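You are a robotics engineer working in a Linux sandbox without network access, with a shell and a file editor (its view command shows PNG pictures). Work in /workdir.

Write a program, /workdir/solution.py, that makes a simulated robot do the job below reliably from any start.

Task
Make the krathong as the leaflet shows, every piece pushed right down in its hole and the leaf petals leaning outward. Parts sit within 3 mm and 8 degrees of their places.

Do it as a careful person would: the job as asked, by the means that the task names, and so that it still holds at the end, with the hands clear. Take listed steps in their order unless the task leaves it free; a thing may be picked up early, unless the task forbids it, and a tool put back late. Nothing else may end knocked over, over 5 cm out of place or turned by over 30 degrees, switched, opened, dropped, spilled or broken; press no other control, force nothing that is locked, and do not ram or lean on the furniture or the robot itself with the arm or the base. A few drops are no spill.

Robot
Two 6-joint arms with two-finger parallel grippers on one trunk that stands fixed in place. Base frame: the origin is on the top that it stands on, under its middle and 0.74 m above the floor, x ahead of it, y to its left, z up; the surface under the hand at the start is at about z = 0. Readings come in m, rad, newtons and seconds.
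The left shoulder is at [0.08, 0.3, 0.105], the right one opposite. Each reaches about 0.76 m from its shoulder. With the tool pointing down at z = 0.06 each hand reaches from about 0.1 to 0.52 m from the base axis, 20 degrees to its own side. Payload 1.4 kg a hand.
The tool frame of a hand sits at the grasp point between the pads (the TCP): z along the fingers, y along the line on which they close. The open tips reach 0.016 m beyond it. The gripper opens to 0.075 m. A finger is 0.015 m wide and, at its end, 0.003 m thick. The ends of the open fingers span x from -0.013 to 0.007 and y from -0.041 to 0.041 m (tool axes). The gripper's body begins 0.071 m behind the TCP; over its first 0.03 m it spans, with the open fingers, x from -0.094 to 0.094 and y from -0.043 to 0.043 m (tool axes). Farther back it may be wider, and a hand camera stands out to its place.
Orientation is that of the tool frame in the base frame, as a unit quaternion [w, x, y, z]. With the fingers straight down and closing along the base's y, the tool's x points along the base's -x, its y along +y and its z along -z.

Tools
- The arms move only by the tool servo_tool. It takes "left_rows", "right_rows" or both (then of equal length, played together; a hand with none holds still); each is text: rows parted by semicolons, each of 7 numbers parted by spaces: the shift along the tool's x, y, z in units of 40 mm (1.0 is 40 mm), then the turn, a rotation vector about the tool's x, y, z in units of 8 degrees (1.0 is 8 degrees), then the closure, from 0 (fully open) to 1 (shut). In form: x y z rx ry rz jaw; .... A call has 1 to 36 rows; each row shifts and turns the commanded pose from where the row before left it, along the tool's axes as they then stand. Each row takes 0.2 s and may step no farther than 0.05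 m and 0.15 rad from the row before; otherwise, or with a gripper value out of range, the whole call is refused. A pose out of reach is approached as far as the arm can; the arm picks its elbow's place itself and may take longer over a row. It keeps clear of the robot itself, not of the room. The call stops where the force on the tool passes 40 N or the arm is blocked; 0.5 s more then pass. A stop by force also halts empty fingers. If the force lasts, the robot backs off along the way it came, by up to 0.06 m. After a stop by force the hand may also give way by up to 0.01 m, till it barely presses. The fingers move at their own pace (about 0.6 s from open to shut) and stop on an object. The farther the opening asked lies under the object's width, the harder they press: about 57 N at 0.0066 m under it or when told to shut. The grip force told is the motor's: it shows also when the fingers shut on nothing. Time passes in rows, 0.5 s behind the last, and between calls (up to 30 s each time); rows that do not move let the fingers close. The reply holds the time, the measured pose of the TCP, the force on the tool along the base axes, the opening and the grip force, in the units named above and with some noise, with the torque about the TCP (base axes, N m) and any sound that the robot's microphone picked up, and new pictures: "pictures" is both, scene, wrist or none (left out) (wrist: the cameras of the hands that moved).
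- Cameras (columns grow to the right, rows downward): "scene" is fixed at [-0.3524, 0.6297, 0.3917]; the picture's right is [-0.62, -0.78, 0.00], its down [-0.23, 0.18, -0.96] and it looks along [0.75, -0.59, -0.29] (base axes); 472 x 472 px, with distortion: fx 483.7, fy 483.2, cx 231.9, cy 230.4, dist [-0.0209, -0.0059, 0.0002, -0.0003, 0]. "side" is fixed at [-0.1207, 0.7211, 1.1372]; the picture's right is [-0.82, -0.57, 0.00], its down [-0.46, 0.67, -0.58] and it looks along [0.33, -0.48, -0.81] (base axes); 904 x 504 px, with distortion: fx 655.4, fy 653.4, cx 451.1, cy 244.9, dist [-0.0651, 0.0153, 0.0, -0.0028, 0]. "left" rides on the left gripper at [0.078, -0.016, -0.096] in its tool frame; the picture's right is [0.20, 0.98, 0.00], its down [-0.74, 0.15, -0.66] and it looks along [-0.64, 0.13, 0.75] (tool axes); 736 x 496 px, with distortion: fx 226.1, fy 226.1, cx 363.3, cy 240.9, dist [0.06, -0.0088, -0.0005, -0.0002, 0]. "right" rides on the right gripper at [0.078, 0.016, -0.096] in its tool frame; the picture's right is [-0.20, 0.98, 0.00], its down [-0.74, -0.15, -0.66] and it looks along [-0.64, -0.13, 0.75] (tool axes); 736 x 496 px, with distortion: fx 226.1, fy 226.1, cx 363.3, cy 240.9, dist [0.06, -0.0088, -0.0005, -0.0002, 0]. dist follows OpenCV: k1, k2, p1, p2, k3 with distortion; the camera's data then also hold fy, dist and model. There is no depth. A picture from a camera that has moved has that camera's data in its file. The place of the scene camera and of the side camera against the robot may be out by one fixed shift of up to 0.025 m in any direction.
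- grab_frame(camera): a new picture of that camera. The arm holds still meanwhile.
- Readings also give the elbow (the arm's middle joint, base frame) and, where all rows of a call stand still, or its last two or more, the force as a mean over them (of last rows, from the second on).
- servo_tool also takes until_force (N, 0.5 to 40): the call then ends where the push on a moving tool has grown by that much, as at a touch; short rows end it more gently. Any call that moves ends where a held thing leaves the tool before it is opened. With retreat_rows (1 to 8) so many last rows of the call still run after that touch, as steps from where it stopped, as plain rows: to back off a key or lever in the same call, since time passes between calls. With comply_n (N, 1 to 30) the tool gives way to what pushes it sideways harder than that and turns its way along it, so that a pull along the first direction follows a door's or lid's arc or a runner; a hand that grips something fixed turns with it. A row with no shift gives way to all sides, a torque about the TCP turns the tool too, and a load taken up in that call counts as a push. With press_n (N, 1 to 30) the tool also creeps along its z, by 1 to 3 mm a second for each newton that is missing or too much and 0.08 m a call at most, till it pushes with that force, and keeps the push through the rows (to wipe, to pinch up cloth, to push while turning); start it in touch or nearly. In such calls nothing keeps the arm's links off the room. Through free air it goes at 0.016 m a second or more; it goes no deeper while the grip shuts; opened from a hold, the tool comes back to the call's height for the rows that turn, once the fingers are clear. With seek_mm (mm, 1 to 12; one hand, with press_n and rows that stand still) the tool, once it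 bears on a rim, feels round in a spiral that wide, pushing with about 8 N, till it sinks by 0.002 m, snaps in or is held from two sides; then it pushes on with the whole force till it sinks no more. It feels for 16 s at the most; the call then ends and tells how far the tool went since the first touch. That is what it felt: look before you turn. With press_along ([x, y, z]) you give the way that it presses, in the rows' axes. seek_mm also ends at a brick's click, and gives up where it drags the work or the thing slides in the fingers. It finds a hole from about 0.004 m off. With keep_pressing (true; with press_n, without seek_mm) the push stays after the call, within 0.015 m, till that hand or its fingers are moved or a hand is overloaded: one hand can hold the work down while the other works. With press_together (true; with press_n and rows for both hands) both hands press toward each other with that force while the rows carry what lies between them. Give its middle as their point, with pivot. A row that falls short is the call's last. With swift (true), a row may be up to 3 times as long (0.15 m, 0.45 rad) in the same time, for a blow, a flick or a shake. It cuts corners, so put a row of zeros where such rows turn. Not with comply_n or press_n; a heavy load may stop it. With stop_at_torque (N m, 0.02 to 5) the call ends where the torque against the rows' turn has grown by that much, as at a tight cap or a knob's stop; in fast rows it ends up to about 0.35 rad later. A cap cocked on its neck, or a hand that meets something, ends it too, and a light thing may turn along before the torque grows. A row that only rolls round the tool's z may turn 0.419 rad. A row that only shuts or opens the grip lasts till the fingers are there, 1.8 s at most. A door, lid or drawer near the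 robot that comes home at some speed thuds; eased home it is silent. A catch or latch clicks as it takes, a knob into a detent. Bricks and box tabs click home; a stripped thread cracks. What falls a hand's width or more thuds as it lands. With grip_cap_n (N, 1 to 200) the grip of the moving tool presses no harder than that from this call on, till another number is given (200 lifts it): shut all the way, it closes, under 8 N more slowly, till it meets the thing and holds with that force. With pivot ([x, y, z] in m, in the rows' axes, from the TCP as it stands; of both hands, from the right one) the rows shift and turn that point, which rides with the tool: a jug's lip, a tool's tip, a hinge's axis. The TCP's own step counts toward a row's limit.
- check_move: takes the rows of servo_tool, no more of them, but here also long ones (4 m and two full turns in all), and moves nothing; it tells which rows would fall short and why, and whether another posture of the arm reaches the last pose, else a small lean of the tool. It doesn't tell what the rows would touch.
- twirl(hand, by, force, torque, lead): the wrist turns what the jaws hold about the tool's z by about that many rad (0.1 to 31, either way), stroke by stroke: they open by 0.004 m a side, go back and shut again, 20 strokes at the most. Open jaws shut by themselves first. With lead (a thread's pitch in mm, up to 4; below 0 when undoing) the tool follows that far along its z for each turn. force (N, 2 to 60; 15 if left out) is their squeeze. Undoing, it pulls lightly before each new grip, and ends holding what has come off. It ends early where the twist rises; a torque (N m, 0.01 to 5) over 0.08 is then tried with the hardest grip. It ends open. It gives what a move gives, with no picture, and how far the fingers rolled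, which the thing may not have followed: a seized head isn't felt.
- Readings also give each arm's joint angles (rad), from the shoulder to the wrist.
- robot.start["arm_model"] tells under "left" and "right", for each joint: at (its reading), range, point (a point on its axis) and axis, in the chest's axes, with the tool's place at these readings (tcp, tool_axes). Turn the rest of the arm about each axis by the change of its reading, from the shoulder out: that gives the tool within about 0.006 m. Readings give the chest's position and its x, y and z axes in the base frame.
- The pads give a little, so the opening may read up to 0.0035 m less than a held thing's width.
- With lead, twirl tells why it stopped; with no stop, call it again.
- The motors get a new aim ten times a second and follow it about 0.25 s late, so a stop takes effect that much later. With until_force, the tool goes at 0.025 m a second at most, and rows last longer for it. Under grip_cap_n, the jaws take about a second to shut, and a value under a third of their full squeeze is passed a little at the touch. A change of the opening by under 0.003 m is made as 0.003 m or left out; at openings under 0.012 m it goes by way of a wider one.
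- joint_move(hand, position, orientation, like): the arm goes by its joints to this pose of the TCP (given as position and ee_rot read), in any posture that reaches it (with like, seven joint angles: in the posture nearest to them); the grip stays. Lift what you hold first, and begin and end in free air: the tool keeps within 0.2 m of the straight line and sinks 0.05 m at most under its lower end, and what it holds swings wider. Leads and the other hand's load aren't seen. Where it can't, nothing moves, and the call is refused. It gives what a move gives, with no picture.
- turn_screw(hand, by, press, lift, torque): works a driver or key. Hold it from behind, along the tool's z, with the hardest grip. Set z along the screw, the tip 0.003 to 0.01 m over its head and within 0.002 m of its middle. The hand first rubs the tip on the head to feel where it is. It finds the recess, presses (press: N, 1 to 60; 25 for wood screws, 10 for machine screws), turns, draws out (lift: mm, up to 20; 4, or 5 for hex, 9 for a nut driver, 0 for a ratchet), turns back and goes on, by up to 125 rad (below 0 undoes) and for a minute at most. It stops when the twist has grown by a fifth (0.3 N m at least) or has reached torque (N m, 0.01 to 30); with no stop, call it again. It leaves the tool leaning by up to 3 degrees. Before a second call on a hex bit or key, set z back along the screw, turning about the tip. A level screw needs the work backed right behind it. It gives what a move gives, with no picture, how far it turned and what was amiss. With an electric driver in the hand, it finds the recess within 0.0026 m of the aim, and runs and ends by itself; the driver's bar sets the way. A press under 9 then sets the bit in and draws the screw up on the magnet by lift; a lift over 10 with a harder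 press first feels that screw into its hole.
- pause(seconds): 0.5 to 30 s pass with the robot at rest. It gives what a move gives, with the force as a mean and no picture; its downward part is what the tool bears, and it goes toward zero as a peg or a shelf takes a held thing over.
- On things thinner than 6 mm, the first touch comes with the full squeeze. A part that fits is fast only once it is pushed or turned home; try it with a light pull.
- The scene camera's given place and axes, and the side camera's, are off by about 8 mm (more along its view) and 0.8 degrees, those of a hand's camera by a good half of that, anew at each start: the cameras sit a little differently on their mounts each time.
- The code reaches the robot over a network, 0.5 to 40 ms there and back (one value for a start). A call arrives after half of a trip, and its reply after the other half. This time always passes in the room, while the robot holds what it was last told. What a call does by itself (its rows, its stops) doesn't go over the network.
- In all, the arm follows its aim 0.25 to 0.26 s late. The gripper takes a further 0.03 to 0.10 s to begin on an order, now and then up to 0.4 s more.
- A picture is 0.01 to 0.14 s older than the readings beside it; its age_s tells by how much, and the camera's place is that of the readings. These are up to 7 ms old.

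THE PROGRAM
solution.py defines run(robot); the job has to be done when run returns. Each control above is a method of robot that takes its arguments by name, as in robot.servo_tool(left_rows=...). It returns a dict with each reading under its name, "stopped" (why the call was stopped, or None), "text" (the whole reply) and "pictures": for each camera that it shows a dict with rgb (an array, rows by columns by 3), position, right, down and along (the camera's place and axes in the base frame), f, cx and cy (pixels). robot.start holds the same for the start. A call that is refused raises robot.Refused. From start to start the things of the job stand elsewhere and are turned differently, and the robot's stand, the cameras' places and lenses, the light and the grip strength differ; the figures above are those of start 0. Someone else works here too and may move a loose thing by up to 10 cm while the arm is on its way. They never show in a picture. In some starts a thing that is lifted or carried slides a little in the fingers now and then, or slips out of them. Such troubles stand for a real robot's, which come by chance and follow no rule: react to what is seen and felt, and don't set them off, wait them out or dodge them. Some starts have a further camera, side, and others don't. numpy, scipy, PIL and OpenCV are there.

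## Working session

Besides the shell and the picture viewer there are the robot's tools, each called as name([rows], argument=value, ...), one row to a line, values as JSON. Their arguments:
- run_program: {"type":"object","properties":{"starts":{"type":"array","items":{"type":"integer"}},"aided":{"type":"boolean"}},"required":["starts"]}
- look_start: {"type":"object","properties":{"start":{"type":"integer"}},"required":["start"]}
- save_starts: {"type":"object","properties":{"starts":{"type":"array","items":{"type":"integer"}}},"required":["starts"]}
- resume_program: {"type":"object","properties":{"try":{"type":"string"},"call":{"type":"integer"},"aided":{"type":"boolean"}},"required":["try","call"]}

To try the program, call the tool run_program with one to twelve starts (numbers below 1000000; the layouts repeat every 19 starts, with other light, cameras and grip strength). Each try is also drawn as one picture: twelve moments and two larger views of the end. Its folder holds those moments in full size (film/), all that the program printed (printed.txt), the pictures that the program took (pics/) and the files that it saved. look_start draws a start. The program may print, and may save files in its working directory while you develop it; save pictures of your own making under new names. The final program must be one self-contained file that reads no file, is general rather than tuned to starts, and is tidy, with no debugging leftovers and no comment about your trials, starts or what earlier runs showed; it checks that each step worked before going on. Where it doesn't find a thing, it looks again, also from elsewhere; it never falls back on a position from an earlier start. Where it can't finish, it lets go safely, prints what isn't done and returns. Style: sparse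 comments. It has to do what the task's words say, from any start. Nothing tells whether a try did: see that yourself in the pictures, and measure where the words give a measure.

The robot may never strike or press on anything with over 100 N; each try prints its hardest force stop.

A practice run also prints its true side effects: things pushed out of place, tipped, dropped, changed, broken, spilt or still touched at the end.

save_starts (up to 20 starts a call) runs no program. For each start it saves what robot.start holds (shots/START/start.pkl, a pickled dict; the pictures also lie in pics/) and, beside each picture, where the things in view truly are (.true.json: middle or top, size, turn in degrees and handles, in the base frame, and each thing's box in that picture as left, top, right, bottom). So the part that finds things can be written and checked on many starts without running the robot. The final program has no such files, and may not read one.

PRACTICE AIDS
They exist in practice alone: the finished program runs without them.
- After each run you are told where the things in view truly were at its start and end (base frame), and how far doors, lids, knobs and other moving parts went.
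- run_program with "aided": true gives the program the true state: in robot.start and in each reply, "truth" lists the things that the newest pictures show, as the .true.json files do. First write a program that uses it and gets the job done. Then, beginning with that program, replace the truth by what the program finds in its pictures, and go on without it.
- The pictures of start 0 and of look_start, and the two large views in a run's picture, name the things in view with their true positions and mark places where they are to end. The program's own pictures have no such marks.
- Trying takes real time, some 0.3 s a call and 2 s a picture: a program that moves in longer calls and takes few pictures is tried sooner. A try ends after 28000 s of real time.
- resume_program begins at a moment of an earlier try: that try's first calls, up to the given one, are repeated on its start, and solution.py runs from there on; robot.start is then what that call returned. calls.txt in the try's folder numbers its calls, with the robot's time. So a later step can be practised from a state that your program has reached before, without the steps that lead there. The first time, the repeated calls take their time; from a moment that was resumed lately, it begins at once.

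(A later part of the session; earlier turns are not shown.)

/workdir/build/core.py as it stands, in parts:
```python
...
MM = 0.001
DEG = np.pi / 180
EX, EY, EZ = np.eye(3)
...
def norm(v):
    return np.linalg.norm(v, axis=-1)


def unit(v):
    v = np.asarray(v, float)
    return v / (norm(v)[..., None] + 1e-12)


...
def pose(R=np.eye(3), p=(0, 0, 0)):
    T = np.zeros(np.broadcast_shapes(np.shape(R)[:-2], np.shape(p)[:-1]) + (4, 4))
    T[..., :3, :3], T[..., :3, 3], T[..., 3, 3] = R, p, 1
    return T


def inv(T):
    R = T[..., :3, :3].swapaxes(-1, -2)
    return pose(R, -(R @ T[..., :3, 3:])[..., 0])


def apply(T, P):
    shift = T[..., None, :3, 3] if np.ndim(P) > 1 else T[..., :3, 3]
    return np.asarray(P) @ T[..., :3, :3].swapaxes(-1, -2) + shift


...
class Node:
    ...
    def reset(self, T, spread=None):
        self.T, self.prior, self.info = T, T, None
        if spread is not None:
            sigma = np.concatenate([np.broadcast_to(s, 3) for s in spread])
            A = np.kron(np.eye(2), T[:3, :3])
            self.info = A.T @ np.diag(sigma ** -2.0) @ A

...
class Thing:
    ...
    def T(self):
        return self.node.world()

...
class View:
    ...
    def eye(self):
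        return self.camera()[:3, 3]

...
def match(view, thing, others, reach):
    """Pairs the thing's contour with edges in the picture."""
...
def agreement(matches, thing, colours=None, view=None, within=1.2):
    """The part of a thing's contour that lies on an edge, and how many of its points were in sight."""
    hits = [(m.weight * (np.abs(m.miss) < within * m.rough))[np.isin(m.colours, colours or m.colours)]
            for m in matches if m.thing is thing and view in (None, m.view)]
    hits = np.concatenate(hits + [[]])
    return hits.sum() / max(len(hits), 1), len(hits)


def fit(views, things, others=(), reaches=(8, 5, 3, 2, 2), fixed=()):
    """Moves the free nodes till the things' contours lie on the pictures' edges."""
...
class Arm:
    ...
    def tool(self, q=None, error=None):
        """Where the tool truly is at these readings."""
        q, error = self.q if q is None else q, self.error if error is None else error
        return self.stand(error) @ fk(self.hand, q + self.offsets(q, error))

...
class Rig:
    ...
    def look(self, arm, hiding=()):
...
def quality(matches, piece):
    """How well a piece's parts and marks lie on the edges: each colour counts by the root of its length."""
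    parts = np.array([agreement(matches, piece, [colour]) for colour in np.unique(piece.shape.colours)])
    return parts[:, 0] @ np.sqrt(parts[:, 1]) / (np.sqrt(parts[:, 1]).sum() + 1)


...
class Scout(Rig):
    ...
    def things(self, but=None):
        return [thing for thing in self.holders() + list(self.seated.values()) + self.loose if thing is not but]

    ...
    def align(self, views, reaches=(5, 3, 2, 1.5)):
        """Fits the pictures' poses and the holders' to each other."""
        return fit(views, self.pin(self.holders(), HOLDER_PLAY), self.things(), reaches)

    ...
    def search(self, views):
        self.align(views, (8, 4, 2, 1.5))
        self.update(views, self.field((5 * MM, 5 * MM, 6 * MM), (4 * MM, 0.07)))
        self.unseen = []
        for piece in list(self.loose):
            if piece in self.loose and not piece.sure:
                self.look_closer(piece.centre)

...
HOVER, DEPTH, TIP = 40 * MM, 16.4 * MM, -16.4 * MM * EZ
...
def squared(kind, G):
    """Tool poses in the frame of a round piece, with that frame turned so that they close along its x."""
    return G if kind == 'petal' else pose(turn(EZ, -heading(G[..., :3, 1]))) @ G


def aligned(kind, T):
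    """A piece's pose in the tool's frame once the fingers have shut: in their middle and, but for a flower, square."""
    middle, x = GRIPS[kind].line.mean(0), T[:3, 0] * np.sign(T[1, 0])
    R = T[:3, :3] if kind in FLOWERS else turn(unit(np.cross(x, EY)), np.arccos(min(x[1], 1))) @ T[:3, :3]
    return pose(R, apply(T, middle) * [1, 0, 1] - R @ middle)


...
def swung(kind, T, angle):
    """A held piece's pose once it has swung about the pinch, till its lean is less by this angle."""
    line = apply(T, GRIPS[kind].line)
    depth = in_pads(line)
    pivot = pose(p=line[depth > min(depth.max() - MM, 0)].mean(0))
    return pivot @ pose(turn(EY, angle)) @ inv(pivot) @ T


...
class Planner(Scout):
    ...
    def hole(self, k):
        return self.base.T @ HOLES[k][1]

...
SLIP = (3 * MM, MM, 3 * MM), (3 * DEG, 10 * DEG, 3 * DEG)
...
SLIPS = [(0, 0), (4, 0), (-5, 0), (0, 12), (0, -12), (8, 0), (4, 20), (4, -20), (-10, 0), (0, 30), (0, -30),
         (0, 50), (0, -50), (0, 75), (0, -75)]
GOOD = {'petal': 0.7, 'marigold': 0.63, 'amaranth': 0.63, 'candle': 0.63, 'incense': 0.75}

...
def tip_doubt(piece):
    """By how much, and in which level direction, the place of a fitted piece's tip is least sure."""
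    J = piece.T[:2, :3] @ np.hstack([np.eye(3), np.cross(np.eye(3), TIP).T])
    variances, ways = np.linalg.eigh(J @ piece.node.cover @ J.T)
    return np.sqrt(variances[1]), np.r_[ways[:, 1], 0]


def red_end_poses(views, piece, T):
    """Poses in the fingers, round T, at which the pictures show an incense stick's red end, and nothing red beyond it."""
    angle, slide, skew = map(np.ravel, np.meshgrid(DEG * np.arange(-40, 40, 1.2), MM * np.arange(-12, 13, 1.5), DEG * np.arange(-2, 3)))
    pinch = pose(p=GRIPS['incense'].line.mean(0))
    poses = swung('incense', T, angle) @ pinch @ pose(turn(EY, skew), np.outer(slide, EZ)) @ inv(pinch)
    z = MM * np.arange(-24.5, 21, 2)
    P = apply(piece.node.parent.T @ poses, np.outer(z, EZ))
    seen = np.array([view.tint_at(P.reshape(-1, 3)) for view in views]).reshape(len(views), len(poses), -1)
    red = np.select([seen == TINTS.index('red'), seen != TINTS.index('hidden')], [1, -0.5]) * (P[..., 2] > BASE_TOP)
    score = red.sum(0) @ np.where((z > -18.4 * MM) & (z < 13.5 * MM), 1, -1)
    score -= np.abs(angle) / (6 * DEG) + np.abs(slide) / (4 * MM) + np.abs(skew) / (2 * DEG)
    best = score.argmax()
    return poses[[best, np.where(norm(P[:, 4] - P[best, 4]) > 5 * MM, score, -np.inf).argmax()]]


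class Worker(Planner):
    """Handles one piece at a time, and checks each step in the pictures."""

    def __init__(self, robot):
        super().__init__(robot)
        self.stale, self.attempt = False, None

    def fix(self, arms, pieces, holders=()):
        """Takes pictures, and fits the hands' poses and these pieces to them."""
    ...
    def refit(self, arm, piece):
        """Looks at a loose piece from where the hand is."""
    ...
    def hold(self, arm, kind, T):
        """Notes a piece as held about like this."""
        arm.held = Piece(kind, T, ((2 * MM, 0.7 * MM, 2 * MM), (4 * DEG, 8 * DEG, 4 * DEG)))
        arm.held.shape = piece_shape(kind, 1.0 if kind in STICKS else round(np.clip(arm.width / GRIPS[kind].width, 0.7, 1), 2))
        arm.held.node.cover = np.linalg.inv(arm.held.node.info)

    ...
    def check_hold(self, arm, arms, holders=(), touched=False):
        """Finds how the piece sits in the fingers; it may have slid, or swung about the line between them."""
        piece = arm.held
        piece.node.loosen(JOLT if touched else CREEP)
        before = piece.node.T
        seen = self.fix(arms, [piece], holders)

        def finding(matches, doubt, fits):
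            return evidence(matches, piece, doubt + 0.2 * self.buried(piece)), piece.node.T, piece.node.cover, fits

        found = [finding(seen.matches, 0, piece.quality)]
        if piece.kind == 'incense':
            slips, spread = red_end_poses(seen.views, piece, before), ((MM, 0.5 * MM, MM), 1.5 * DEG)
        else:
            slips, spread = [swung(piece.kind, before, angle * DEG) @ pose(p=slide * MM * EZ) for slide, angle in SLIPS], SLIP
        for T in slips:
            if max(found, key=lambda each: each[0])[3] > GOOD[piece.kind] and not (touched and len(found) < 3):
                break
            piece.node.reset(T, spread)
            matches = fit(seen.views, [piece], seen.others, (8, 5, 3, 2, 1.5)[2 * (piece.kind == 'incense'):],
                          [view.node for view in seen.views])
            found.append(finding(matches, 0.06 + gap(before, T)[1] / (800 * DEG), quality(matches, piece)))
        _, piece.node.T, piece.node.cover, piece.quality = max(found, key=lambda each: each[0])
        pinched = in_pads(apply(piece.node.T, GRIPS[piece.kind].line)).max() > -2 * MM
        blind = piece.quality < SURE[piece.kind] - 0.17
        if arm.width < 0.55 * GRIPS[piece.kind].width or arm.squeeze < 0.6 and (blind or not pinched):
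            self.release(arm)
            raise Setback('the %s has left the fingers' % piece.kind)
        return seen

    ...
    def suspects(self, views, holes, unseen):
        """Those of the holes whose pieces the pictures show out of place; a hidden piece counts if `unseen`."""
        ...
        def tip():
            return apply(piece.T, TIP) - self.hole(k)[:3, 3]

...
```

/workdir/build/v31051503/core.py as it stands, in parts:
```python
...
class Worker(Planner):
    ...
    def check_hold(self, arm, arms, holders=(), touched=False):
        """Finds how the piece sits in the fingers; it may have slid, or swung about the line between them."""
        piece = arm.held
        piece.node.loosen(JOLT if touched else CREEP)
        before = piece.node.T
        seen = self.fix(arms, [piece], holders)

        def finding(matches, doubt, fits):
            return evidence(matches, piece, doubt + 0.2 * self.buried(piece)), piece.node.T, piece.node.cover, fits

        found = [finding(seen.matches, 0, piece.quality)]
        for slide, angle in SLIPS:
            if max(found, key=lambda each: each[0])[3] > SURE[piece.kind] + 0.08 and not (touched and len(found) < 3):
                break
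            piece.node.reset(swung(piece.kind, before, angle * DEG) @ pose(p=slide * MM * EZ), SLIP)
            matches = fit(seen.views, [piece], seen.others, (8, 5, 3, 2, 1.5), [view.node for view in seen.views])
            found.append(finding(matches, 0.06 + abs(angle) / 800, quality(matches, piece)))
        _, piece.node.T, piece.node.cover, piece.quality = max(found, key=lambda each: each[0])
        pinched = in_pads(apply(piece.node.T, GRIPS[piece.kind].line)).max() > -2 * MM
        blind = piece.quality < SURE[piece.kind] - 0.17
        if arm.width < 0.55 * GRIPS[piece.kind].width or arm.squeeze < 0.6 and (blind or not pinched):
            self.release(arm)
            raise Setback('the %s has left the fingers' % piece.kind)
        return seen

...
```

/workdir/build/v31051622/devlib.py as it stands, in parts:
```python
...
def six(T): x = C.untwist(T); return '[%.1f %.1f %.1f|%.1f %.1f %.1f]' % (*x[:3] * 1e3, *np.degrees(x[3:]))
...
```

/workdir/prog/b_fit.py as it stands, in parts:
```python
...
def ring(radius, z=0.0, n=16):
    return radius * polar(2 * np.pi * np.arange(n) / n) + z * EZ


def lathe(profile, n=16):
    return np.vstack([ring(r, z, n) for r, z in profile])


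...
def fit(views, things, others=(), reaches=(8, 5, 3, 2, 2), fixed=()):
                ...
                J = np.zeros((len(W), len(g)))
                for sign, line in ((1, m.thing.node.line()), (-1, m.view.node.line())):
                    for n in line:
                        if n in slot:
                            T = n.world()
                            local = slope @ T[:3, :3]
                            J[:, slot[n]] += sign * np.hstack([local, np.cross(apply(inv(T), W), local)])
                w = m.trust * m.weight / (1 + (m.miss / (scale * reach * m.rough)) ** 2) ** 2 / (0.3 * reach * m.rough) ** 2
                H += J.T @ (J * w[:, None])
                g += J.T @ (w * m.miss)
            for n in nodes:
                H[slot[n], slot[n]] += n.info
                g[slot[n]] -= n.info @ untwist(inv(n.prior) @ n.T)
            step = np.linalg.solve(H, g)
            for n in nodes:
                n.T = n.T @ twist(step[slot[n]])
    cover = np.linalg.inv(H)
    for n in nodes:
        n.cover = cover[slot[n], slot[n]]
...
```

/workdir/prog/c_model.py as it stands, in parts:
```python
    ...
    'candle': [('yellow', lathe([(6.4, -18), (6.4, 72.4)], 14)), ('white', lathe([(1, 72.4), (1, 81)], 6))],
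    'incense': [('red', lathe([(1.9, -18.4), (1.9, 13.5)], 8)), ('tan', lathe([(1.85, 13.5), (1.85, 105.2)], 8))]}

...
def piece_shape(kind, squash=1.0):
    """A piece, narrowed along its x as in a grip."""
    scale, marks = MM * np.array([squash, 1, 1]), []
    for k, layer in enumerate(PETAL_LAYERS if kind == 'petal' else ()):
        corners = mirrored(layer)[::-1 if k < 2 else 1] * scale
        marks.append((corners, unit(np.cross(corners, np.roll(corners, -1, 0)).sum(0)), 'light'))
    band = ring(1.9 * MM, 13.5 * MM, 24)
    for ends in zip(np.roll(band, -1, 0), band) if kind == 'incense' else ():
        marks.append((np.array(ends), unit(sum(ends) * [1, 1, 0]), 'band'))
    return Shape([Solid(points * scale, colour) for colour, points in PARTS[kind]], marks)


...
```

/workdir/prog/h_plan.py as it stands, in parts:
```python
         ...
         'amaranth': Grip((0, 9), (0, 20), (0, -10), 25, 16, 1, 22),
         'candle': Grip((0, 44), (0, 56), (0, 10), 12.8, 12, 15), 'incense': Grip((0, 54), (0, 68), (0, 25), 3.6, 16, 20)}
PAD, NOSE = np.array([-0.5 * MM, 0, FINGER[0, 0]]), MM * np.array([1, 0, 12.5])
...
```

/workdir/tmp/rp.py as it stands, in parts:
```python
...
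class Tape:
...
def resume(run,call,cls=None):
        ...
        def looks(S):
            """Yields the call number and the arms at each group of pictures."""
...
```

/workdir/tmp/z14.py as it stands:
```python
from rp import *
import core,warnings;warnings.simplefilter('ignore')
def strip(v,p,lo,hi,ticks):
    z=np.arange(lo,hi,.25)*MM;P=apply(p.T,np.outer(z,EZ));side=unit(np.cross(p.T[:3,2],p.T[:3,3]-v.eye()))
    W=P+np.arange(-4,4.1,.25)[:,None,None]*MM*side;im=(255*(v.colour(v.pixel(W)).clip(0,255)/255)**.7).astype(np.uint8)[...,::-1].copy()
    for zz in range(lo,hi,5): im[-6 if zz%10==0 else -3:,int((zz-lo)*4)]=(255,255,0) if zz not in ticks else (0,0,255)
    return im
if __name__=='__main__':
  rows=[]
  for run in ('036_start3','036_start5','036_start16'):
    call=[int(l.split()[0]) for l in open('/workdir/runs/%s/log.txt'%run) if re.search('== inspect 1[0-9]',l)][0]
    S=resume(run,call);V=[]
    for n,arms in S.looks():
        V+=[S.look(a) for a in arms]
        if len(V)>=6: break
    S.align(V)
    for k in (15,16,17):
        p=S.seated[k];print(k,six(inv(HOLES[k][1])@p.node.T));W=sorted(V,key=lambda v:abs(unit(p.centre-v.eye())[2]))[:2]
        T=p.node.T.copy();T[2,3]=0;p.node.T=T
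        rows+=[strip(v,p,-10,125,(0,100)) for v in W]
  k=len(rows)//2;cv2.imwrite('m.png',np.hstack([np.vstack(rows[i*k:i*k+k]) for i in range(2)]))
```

View /workdir/tmp/m.png

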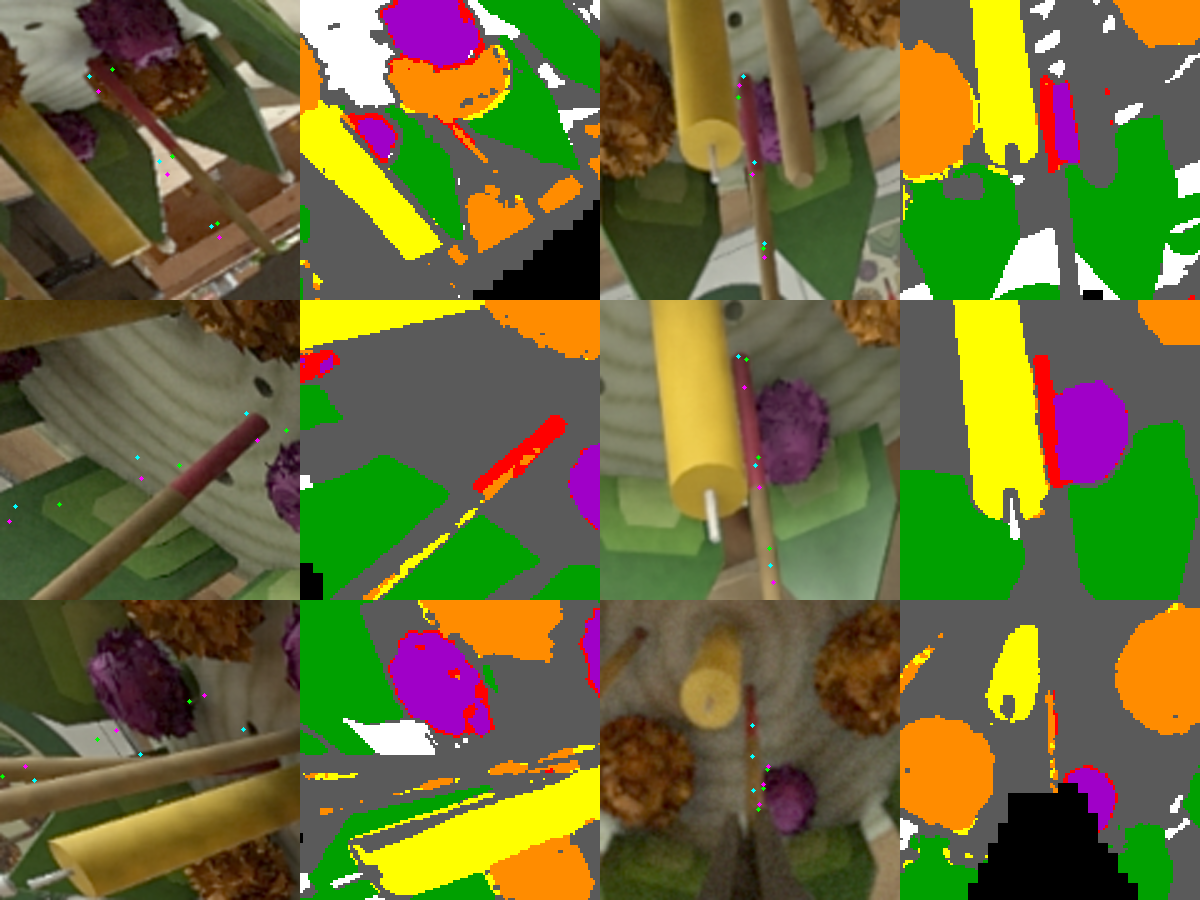

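```bash
cd /workdir && python - <<'E'
p='prog/i_work.py';s=open(p).read()
a,b=s.index("def red_end_poses"),s.index("class Worker(")
s=s[:a]+s[b:]
a,b=s.index("        if piece.kind == 'incense':\n            slips"),s.index("        _, piece.node.T, piece.node.cover")
s=s[:a]+'''        for slide, angle in SLIPS:
            if max(found, key=lambda each: each[0])[3] > GOOD[piece.kind] and not (touched and len(found) < 3):
                break
            angle *= 0.4 * DEG if piece.kind == 'incense' else DEG
            piece.node.reset(swung(piece.kind, before, angle) @ pose(p=slide * MM * EZ), SLIP)
            matches = fit(seen.views, [piece], seen.others, (8, 5, 3, 2, 1.5), [view.node for view in seen.views])
            found.append(finding(matches, 0.06 + abs(angle) / (800 * DEG), quality(matches, piece)))
'''+s[b:]
s=s.replace("'incense': 0.75}","'incense': 0.66}")
open(p,'w').write(s)
E
./mk.sh dev/full.py; cd tmp; cat > z16.py <<'E'
from z14 import *
import core
if len(sys.argv)>1 and sys.argv[1].endswith('.py'): exec(open(sys.argv.pop(1)).read(),core.__dict__)
ims=[]
for a in sys.argv[1:]:
    run,call,end=a.split(':');S=resume('036_start'+run,int(call));L=open(S.tape.dir+'/log.txt').read().split('\n')
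    l=[l for l in L if l.startswith(call+' == pick')][0];c=np.array(re.search(r'\[(.*?)\]',l)[1].split(),float);arm=S.right if 'by right' in l else S.left
    p=min(S.loose,key=lambda p:norm(p.centre-c));k=int(re.search(r'in (\d+)',[l for l in L if ' == set' in l and int(l.split()[0])>int(call)][0])[1]);print(run,k)
    read=arm.read;st={}
    def hook(r):
        read(r)
        if arm.width<.006 and 'T' not in st: st['T']=aligned(p.kind,inv(squared(p.kind,inv(p.T)@arm.tool())));S.loose.remove(p);S.hold(arm,p.kind,st['T'])
    arm.read=hook
    for n,arms in S.looks():
        if not st: S.refit(arm,p);continue
        if n>int(end) or arm not in arms or arm.squeeze<.6: break
        h=arm.held;T0=h.node.T;tip=apply(inv(S.hole(k))@arm.tool()@T0,TIP);low=tip[2]<.0175 and norm(tip)<.05
        seen=S.check_hold(arm,arms,[S.base]*bool(norm(tip)<.06),low);m=[x for x in (match(v,h,seen.others,1.5) for v in seen.views) if x]
        print(' ',n,'q%.2f'%h.quality,*['%.2f/%d'%agreement(m,h,view=v) for v in seen.views],'b%.1f'%agreement(m,h,['band'])[0],six(inv(st['T']@pose(p=.06*EZ))@h.node.T@pose(p=.06*EZ)),'tip',(1e3*apply(inv(S.hole(k))@h.T,TIP)).round(1) if norm(tip)<.06 else '','s%.2f'%(1e3*tip_doubt(h)[0]))
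E
export OMP_NUM_THREADS=1; python z16.py 1:1603:1648 14:1112:1149 3:1213:1255 > a.txt 2>&1 & python z16.py 5:1667:1710 16:1254:1297 9:1451:1495 > b.txt 2>&1; wait; cat a.txt b.txt | tr -d "'"
```

```text
v31051740
1 16
  1615 q0.72 0.74/92 b0.9 [0.4 -2.6 0.3|3.6 0.8 0.0] tip  s0.42
  1619 q0.67 0.70/87 b0.8 [0.1 -2.3 0.4|3.5 0.4 0.2] tip [ 1.8  6.1 18.8] s0.31
  1622 q0.68 0.60/83 0.68/91 b0.9 [0.3 0.5 1.3|1.6 0.6 0.3] tip [ 2.   5.6 19.5] s0.18
  1625 q0.71 0.79/79 0.69/81 b0.8 [-0.3 1.4 1.5|0.5 -0.0 -1.5] tip [ 2.3  6.5 19. ] s0.15
  1628 q0.71 0.73/48 0.72/80 b0.9 [-0.3 1.6 1.4|0.3 -0.1 -2.0] tip [ 2.4  6.6 18.7] s0.13
  1634 q0.70 0.60/60 0.82/62 b1.0 [-0.3 2.3 1.4|0.3 -0.1 -2.3] tip [1.6 4.2 4.5] s0.18
  1638 q0.68 0.67/61 0.68/66 b0.9 [-0.2 2.9 1.5|-0.3 -0.0 -2.2] tip [-0.3 -0.6  3.5] s0.17
  1645 q0.70 0.66/56 0.71/56 b0.9 [-0.3 2.9 1.7|-0.3 0.0 -2.2] tip [ 0.1  0.5 -1.4] s0.20
  1648 q0.69 0.66/60 0.76/63 b0.9 [-0.2 3.5 1.5|-1.0 -0.0 -2.3] tip [0.2 0.6 4.7] s0.17
14 17
  1125 q0.70 0.71/87 b1.0 [0.6 -2.9 -0.7|3.9 1.5 0.0] tip  s1.09
  1129 q0.57 0.60/69 b1.0 [1.3 -3.7 -1.4|4.5 2.1 0.4] tip [1.3 1.  8.4] s1.17
  1132 q0.47 0.36/86 0.63/70 b0.6 [1.1 -3.9 -1.3|5.3 1.9 1.1] tip [1.  0.2 8.6] s0.19
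  1138 q0.50 0.38/86 0.63/85 b0.6 [1.1 -4.1 -1.0|5.5 1.9 1.4] tip [-1.2  1.5  9.1] s0.19
  1145 q0.54 0.44/72 0.65/37 b0.8 [-0.4 -2.6 2.0|6.2 0.0 1.6] tip [-0.8 -1.4 -2.5] s0.18
  1148 q0.60 0.58/62 0.57/23 b0.8 [-0.3 -2.5 1.8|6.9 0.0 1.5] tip [ -1.2  -2.4 -14.6] s0.28
3 16
  1230 q0.68 0.78/105 b0.0 [1.0 4.8 3.4|-5.3 0.9 0.2] tip  s0.65
  1234 q0.64 0.63/95 b0.8 [-1.7 -7.4 0.7|1.6 -0.4 0.8] tip [-3.5 -4.3  7.9] s0.34
  1237 q0.56 0.51/81 0.62/93 b0.7 [-1.4 -4.7 0.9|-0.0 -0.2 1.1] tip [-3.7 -4.9  8.1] s0.10
  1239 q0.61 0.60/101 b0.7 [-1.8 -6.2 1.1|1.0 -0.6 1.5] tip [-3.7 -4.8  8.3] s0.34
  1241 q0.62 0.59/97 b0.7 [-1.8 -7.3 0.8|1.7 -0.6 2.0] tip [-3.7 -4.7  8. ] s0.31
  1247 q0.45 0.30/89 0.54/102 b0.7 [-2.5 -7.9 0.7|2.5 -1.3 2.2] tip [-1.8 -1.8  8.1] s0.17
  1249 q0.63 0.65/86 b0.7 [-2.8 -8.9 0.3|3.5 -1.7 2.3] tip [-2.  -2.1  7.8] s1.66
5 17
  1683 q0.75 0.73/88 b1.0 [0.1 -6.4 -0.9|7.9 0.1 -0.3] tip  s1.63
  1687 q0.61 0.57/100 b0.9 [-2.1 -2.0 2.1|6.3 -1.8 -0.7] tip [ 6.   0.2 15.1] s0.36
  1689 q0.60 0.57/99 b0.9 [-2.2 -2.0 2.1|6.4 -1.8 -1.0] tip [ 6.   0.1 15.2] s0.31
  1691 q0.58 0.54/100 b0.9 [-2.1 -2.0 2.1|6.3 -1.8 -1.3] tip [ 6.   0.1 15.1] s0.29
16 17
  1269 q0.75 0.73/97 b1.0 [0.7 -7.5 -1.2|8.4 -0.1 -0.4] tip  s1.18
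  1273 q0.61 0.58/63 b0.8 [1.6 -7.2 -1.1|8.2 0.6 -0.4] tip [ 2.5  5.  10.8] s1.05
  1276 q0.36 0.22/124 0.61/63 b0.4 [1.7 -7.7 -1.3|8.6 0.6 -0.7] tip [ 2.4  5.1 10.7] s0.14
  1279 q0.34 0.19/124 0.58/63 b0.6 [1.7 -8.0 -1.4|8.9 0.7 -1.0] tip [ 2.2  5.  10.5] s0.14
  1282 q0.38 0.20/124 0.60/64 b0.6 [1.7 -7.3 -0.9|8.9 0.7 -1.0] tip [ 2.1  4.5 11.3] s0.15
  1287 q0.36 0.21/124 0.56/60 b0.7 [1.4 -7.3 -0.7|9.2 0.4 -1.0] tip [-0.5 -0.6  8.3] s0.14
  1294 q0.39 0.22/116 0.58/51 b0.7 [1.3 -6.8 -0.5|8.9 0.3 -1.1] tip [-0.1 -1.8  0.2] s0.16
  1297 q0.43 0.29/119 0.66/44 b0.9 [1.4 -5.8 -0.5|16.5 -1.2 -1.5] tip [-0.4 -2.5  1.7] s0.12
9 17
  1470 q0.76 0.80/97 b1.0 [0.1 -4.8 -0.4|5.0 0.3 -0.6] tip  s0.45
  1474 q0.56 0.53/49 b1.0 [-2.6 7.1 5.1|0.6 -2.9 -1.0] tip [-3.3 -6.2 18. ] s1.70
  1477 q0.79 0.92/83 0.52/27 b1.0 [-4.1 2.8 1.6|-0.1 -4.0 -1.4] tip [-1.2 -2.1 14.3] s0.19
  1480 q0.74 0.77/86 0.64/14 b0.9 [-4.0 3.7 1.9|-1.0 -3.7 -3.3] tip [-0.8 -1.5 14.2] s0.17
  1486 q0.62 0.77/70 0.50/82 b0.8 [-4.2 3.6 2.3|1.8 -3.8 -3.4] tip [4.7 6.2 4.3] s0.14
  1493 q0.60 0.78/83 0.49/87 b0.8 [-2.7 4.4 4.0|7.5 -2.3 -4.1] tip [3.6 1.6 4.6] s0.12
```

```bash
cd /workdir/tmp; cat > z18.py <<'E'
from z14 import *
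R=[]
for run in ('036_start1','036_start3','036_start5','036_start16','036_start9'):
    call=[int(l.split()[0]) for l in open('/workdir/runs/%s/log.txt'%run) if re.search('== inspect 1[0-9]',l)][0]
    S=resume(run,call);V=[]
    for n,arms in S.looks():
        V+=[S.look(a) for a in arms]
        if len(V)>=6: break
    S.align(V);S.suspects(V,[k for k in (15,16,17,18) if k in S.seated],True)
    for k in (15,16,17,18):
      if k in S.seated:
        p=S.seated[k]
        for v in V:
            m=match(v,p,S.things(),1.5)
            if not m: continue
            d=norm(apply(p.T,m.P)-v.eye())/226;lat=unit(np.cross(EZ,apply(inv(p.T),v.eye())));s=m.P@lat
            for c in ('tan','red','yellow'):
                ok=(m.colours==c)&(m.weight>.5)&(np.abs(s)>.8*norm(m.P[:,:2]))
                if min((ok&(s>0)).sum(),(ok&(s<0)).sum())>4: R.append((c,np.mean([np.median((np.abs(s)+m.miss*d)[ok&(s*g>0)]) for g in (1,-1)])*1e3,d.mean()*226))
for c in ('tan','red','yellow'):
    A=np.array([r[1:] for r in R if r[0]==c]);print(c,len(A),np.percentile(A[:,0],[10,50,90]).round(2),np.median(A[:,1]).round(2))
E
python z18.py
```

```text
tan 72 [1.41 1.92 2.47] 0.2
red 65 [1.89 2.07 2.3 ] 0.19
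yellow 18 [6.16 6.37 6.55] 0.19
```

```bash
cd /workdir && python - <<'E'
p='prog/c_model.py';s=open(p).read()
s=s.replace("""[('red', lathe([(1.9, -18.4), (1.9, 13.5)], 8)), ('tan', lathe([(1.85, 13.5), (1.85, 105.2)], 8))]}""","""[('red', lathe([(2.08, -18.4), (2.08, 13.5)], 10)), ('tan', lathe([(2.02, 13.5), (2.02, 105.2)], 10))]}""").replace("band = ring(1.9 * MM","band = ring(2.05 * MM")
open(p,'w').write(s)
p='prog/b_fit.py';s=open(p).read()
s=s.replace("""                H += J.T @ (J * w[:, None])
                g += J.T @ (w * m.miss)
""","""                # A thing may look a little thicker or thinner than it is, which tells nothing of its pose.
                swell = 0.2 * MM * norm(slope) * (m.colours != 'band')
                weighted = J * w[:, None] - np.outer(w * swell, (w * swell) @ J) / (w @ swell ** 2 + 1)
                H += J.T @ weighted
                g += m.miss @ weighted
""")
open(p,'w').write(s)
p='prog/h_plan.py';s=open(p).read()
s=s.replace("(0, 25), 3.6, 16, 20)","(0, 25), 4, 16, 20)")
open(p,'w').write(s)
E
./mk.sh dev/full.py; cd tmp; export OMP_NUM_THREADS=1; python z16.py 1:1603:1648 14:1112:1149 3:1213:1255 > a.txt 2>&1 & python z16.py 5:1667:1710 16:1254:1297 9:1451:1495 > b.txt 2>&1; wait; cat a.txt b.txt | tr -d "'"
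```

```text
v31051901
1 16
  1615 q0.71 0.73/92 b1.0 [0.3 -3.2 0.5|4.9 0.8 0.1] tip  s0.44
  1619 q0.63 0.68/86 b0.8 [-0.3 -2.8 0.7|4.6 0.2 0.0] tip [ 1.9  6.3 18.7] s0.30
  1622 q0.67 0.62/84 0.72/84 b0.9 [-0.2 -0.2 1.5|2.9 0.1 -0.5] tip [ 1.8  5.8 19.4] s0.18
  1625 q0.70 0.79/81 0.69/82 b0.8 [-0.3 0.7 1.7|1.8 -0.1 -0.4] tip [ 2.3  6.7 18.9] s0.15
  1628 q0.69 0.75/50 0.70/82 b0.9 [-0.2 1.2 1.7|1.4 0.0 -0.7] tip [ 2.5  6.8 18.6] s0.13
  1634 q0.70 0.62/60 0.78/63 b1.0 [-0.3 1.6 1.6|1.6 0.2 -1.0] tip [1.8 4.2 4.5] s0.18
  1638 q0.67 0.68/61 0.68/67 b0.9 [-0.1 2.7 1.5|0.8 0.4 -1.1] tip [ 0.1 -0.8  3. ] s0.20
  1645 q0.69 0.65/58 0.71/59 b0.9 [-0.2 2.3 1.8|1.0 0.4 -1.1] tip [ 0.5  0.3 -1.7] s0.21
  1648 q0.68 0.65/61 0.71/63 b0.9 [-0.2 2.9 1.5|0.3 0.4 -1.2] tip [0.6 0.3 4.3] s0.19
14 17
  1125 q0.66 0.66/91 b1.0 [0.6 -3.5 -0.7|4.4 1.5 0.0] tip  s1.18
  1129 q0.56 0.59/71 b0.8 [0.9 -7.1 -3.7|5.9 1.9 0.2] tip [1.9 2.7 6.5] s1.79
  1132 q0.45 0.44/106 0.50/70 b0.6 [0.7 -6.5 -1.7|7.5 1.5 0.3] tip [0.8 0.1 8.7] s0.20
  1138 q0.47 0.40/106 0.56/87 b0.7 [0.5 -6.8 -1.4|7.9 1.4 0.3] tip [-1.3  1.1  9.3] s0.20
  1145 q0.40 0.31/91 0.81/33 b0.2 [-0.7 -6.1 -1.6|9.1 0.2 0.3] tip [-0.8 -1.8 -5.3] s0.22
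  1148 q0.51 0.40/87 0.81/16 b0.4 [-0.8 -6.2 0.0|10.4 -0.0 0.2] tip [ -1.   -3.4 -15.5] s0.29
3 16
  1230 q0.69 0.79/114 b0.0 [1.3 11.5 5.0|-9.8 0.8 0.0] tip  s0.84
  1234 q0.53 0.55/126 b0.1 [0.2 16.1 2.4|-14.3 1.0 -0.1] tip [-4.4 -7.6 12.1] s1.21
  1237 q0.40 0.47/46 0.46/127 b0.0 [0.0 14.8 3.9|-4.6 0.2 -0.0] tip [ -8.  -18.4  12.3] s0.17
  1239 q0.51 0.60/126 b0.0 [1.1 26.6 8.7|-16.5 1.4 -0.1] tip [ -6.4 -14.2  19.7] s1.22
  1241 q0.47 0.56/126 b0.0 [1.3 28.1 9.2|-17.3 1.4 -0.2] tip [ -6.5 -14.8  20.5] s1.05
  1247 q0.38 0.04/27 0.53/126 b0.0 [1.5 30.0 9.8|-17.9 1.5 -0.1] tip [ -5.1 -12.9  21.2] s0.32
  1249 q0.66 0.70/124 b1.0 [1.6 31.8 10.0|-28.1 2.3 -0.4] tip [-1.3 -2.7 26.2] s0.94
5 17
  1683 q0.70 0.68/95 b1.0 [0.5 -3.9 -0.7|4.4 0.8 -0.1] tip  s1.28
  1687 q0.63 0.64/82 b0.9 [-1.6 -2.9 1.7|6.8 -1.3 -0.1] tip [ 6.4  0.7 14.8] s0.44
  1689 q0.60 0.62/81 b0.9 [-1.6 -2.7 1.8|6.8 -1.4 -0.1] tip [ 6.3  0.6 14.9] s0.37
  1691 q0.64 0.64/82 b0.9 [-1.6 -2.6 1.8|6.7 -1.4 -0.0] tip [ 6.4  0.7 14.8] s0.34
16 17
  1269 q0.83 0.86/101 b1.0 [0.9 -4.2 -0.0|6.2 0.1 0.0] tip  s0.60
  1273 q0.52 0.44/75 b0.7 [0.4 -4.6 -0.1|6.7 -0.3 -0.0] tip [ 2.3  4.5 11.7] s0.50
  1276 q0.60 0.82/104 0.50/66 b0.1 [1.9 -1.0 -2.0|2.8 0.9 -0.3] tip [2.6 5.6 9.2] s0.22
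  1279 q0.60 0.82/103 0.47/68 b0.0 [2.0 -0.9 -1.6|2.7 0.8 0.5] tip [2.4 5.8 9.6] s0.14
  1282 q0.63 0.86/105 0.48/71 b0.0 [1.9 -1.1 -1.5|2.8 0.7 0.4] tip [2.4 6.  9.7] s0.14
  1287 q0.59 0.84/106 0.40/74 b0.0 [1.5 -1.1 -0.9|2.8 0.6 0.1] tip [0.1 1.  6.9] s0.15
  1294 q0.76 0.93/94 0.52/66 b0.9 [1.0 -1.1 0.4|2.8 0.1 -0.0] tip [ 0.6  0.4 -0.2] s0.17
  1297 q0.76 0.93/107 0.45/65 b0.9 [1.5 -0.1 0.9|9.3 -1.0 -0.2] tip [0.8 0.7 0.6] s0.17
9 17
  1470 q0.77 0.79/97 b0.9 [0.4 -1.7 1.9|0.4 0.4 -0.0] tip  s0.38
  1474 q0.52 0.41/58 b1.0 [0.4 -1.9 1.8|0.6 0.3 -0.2] tip [-0.7 -3.9 14.7] s0.48
  1477 q0.68 0.85/86 0.41/61 b0.9 [0.5 0.4 2.0|-2.2 0.3 -0.4] tip [-0.4 -2.7 14.9] s0.22
  1480 q0.68 0.86/88 0.41/61 b0.9 [0.5 0.4 2.1|-2.3 0.2 -0.4] tip [-0.4 -2.4 14.8] s0.20
  1486 q0.62 0.74/72 0.47/92 b1.0 [0.0 1.0 2.6|-0.8 -0.1 -0.6] tip [5.6 6.4 5. ] s0.22
  1493 q0.64 0.70/92 0.51/85 b1.0 [-0.9 1.8 3.9|5.4 -1.0 -0.7] tip [3.5 1.5 5.2] s0.09
```

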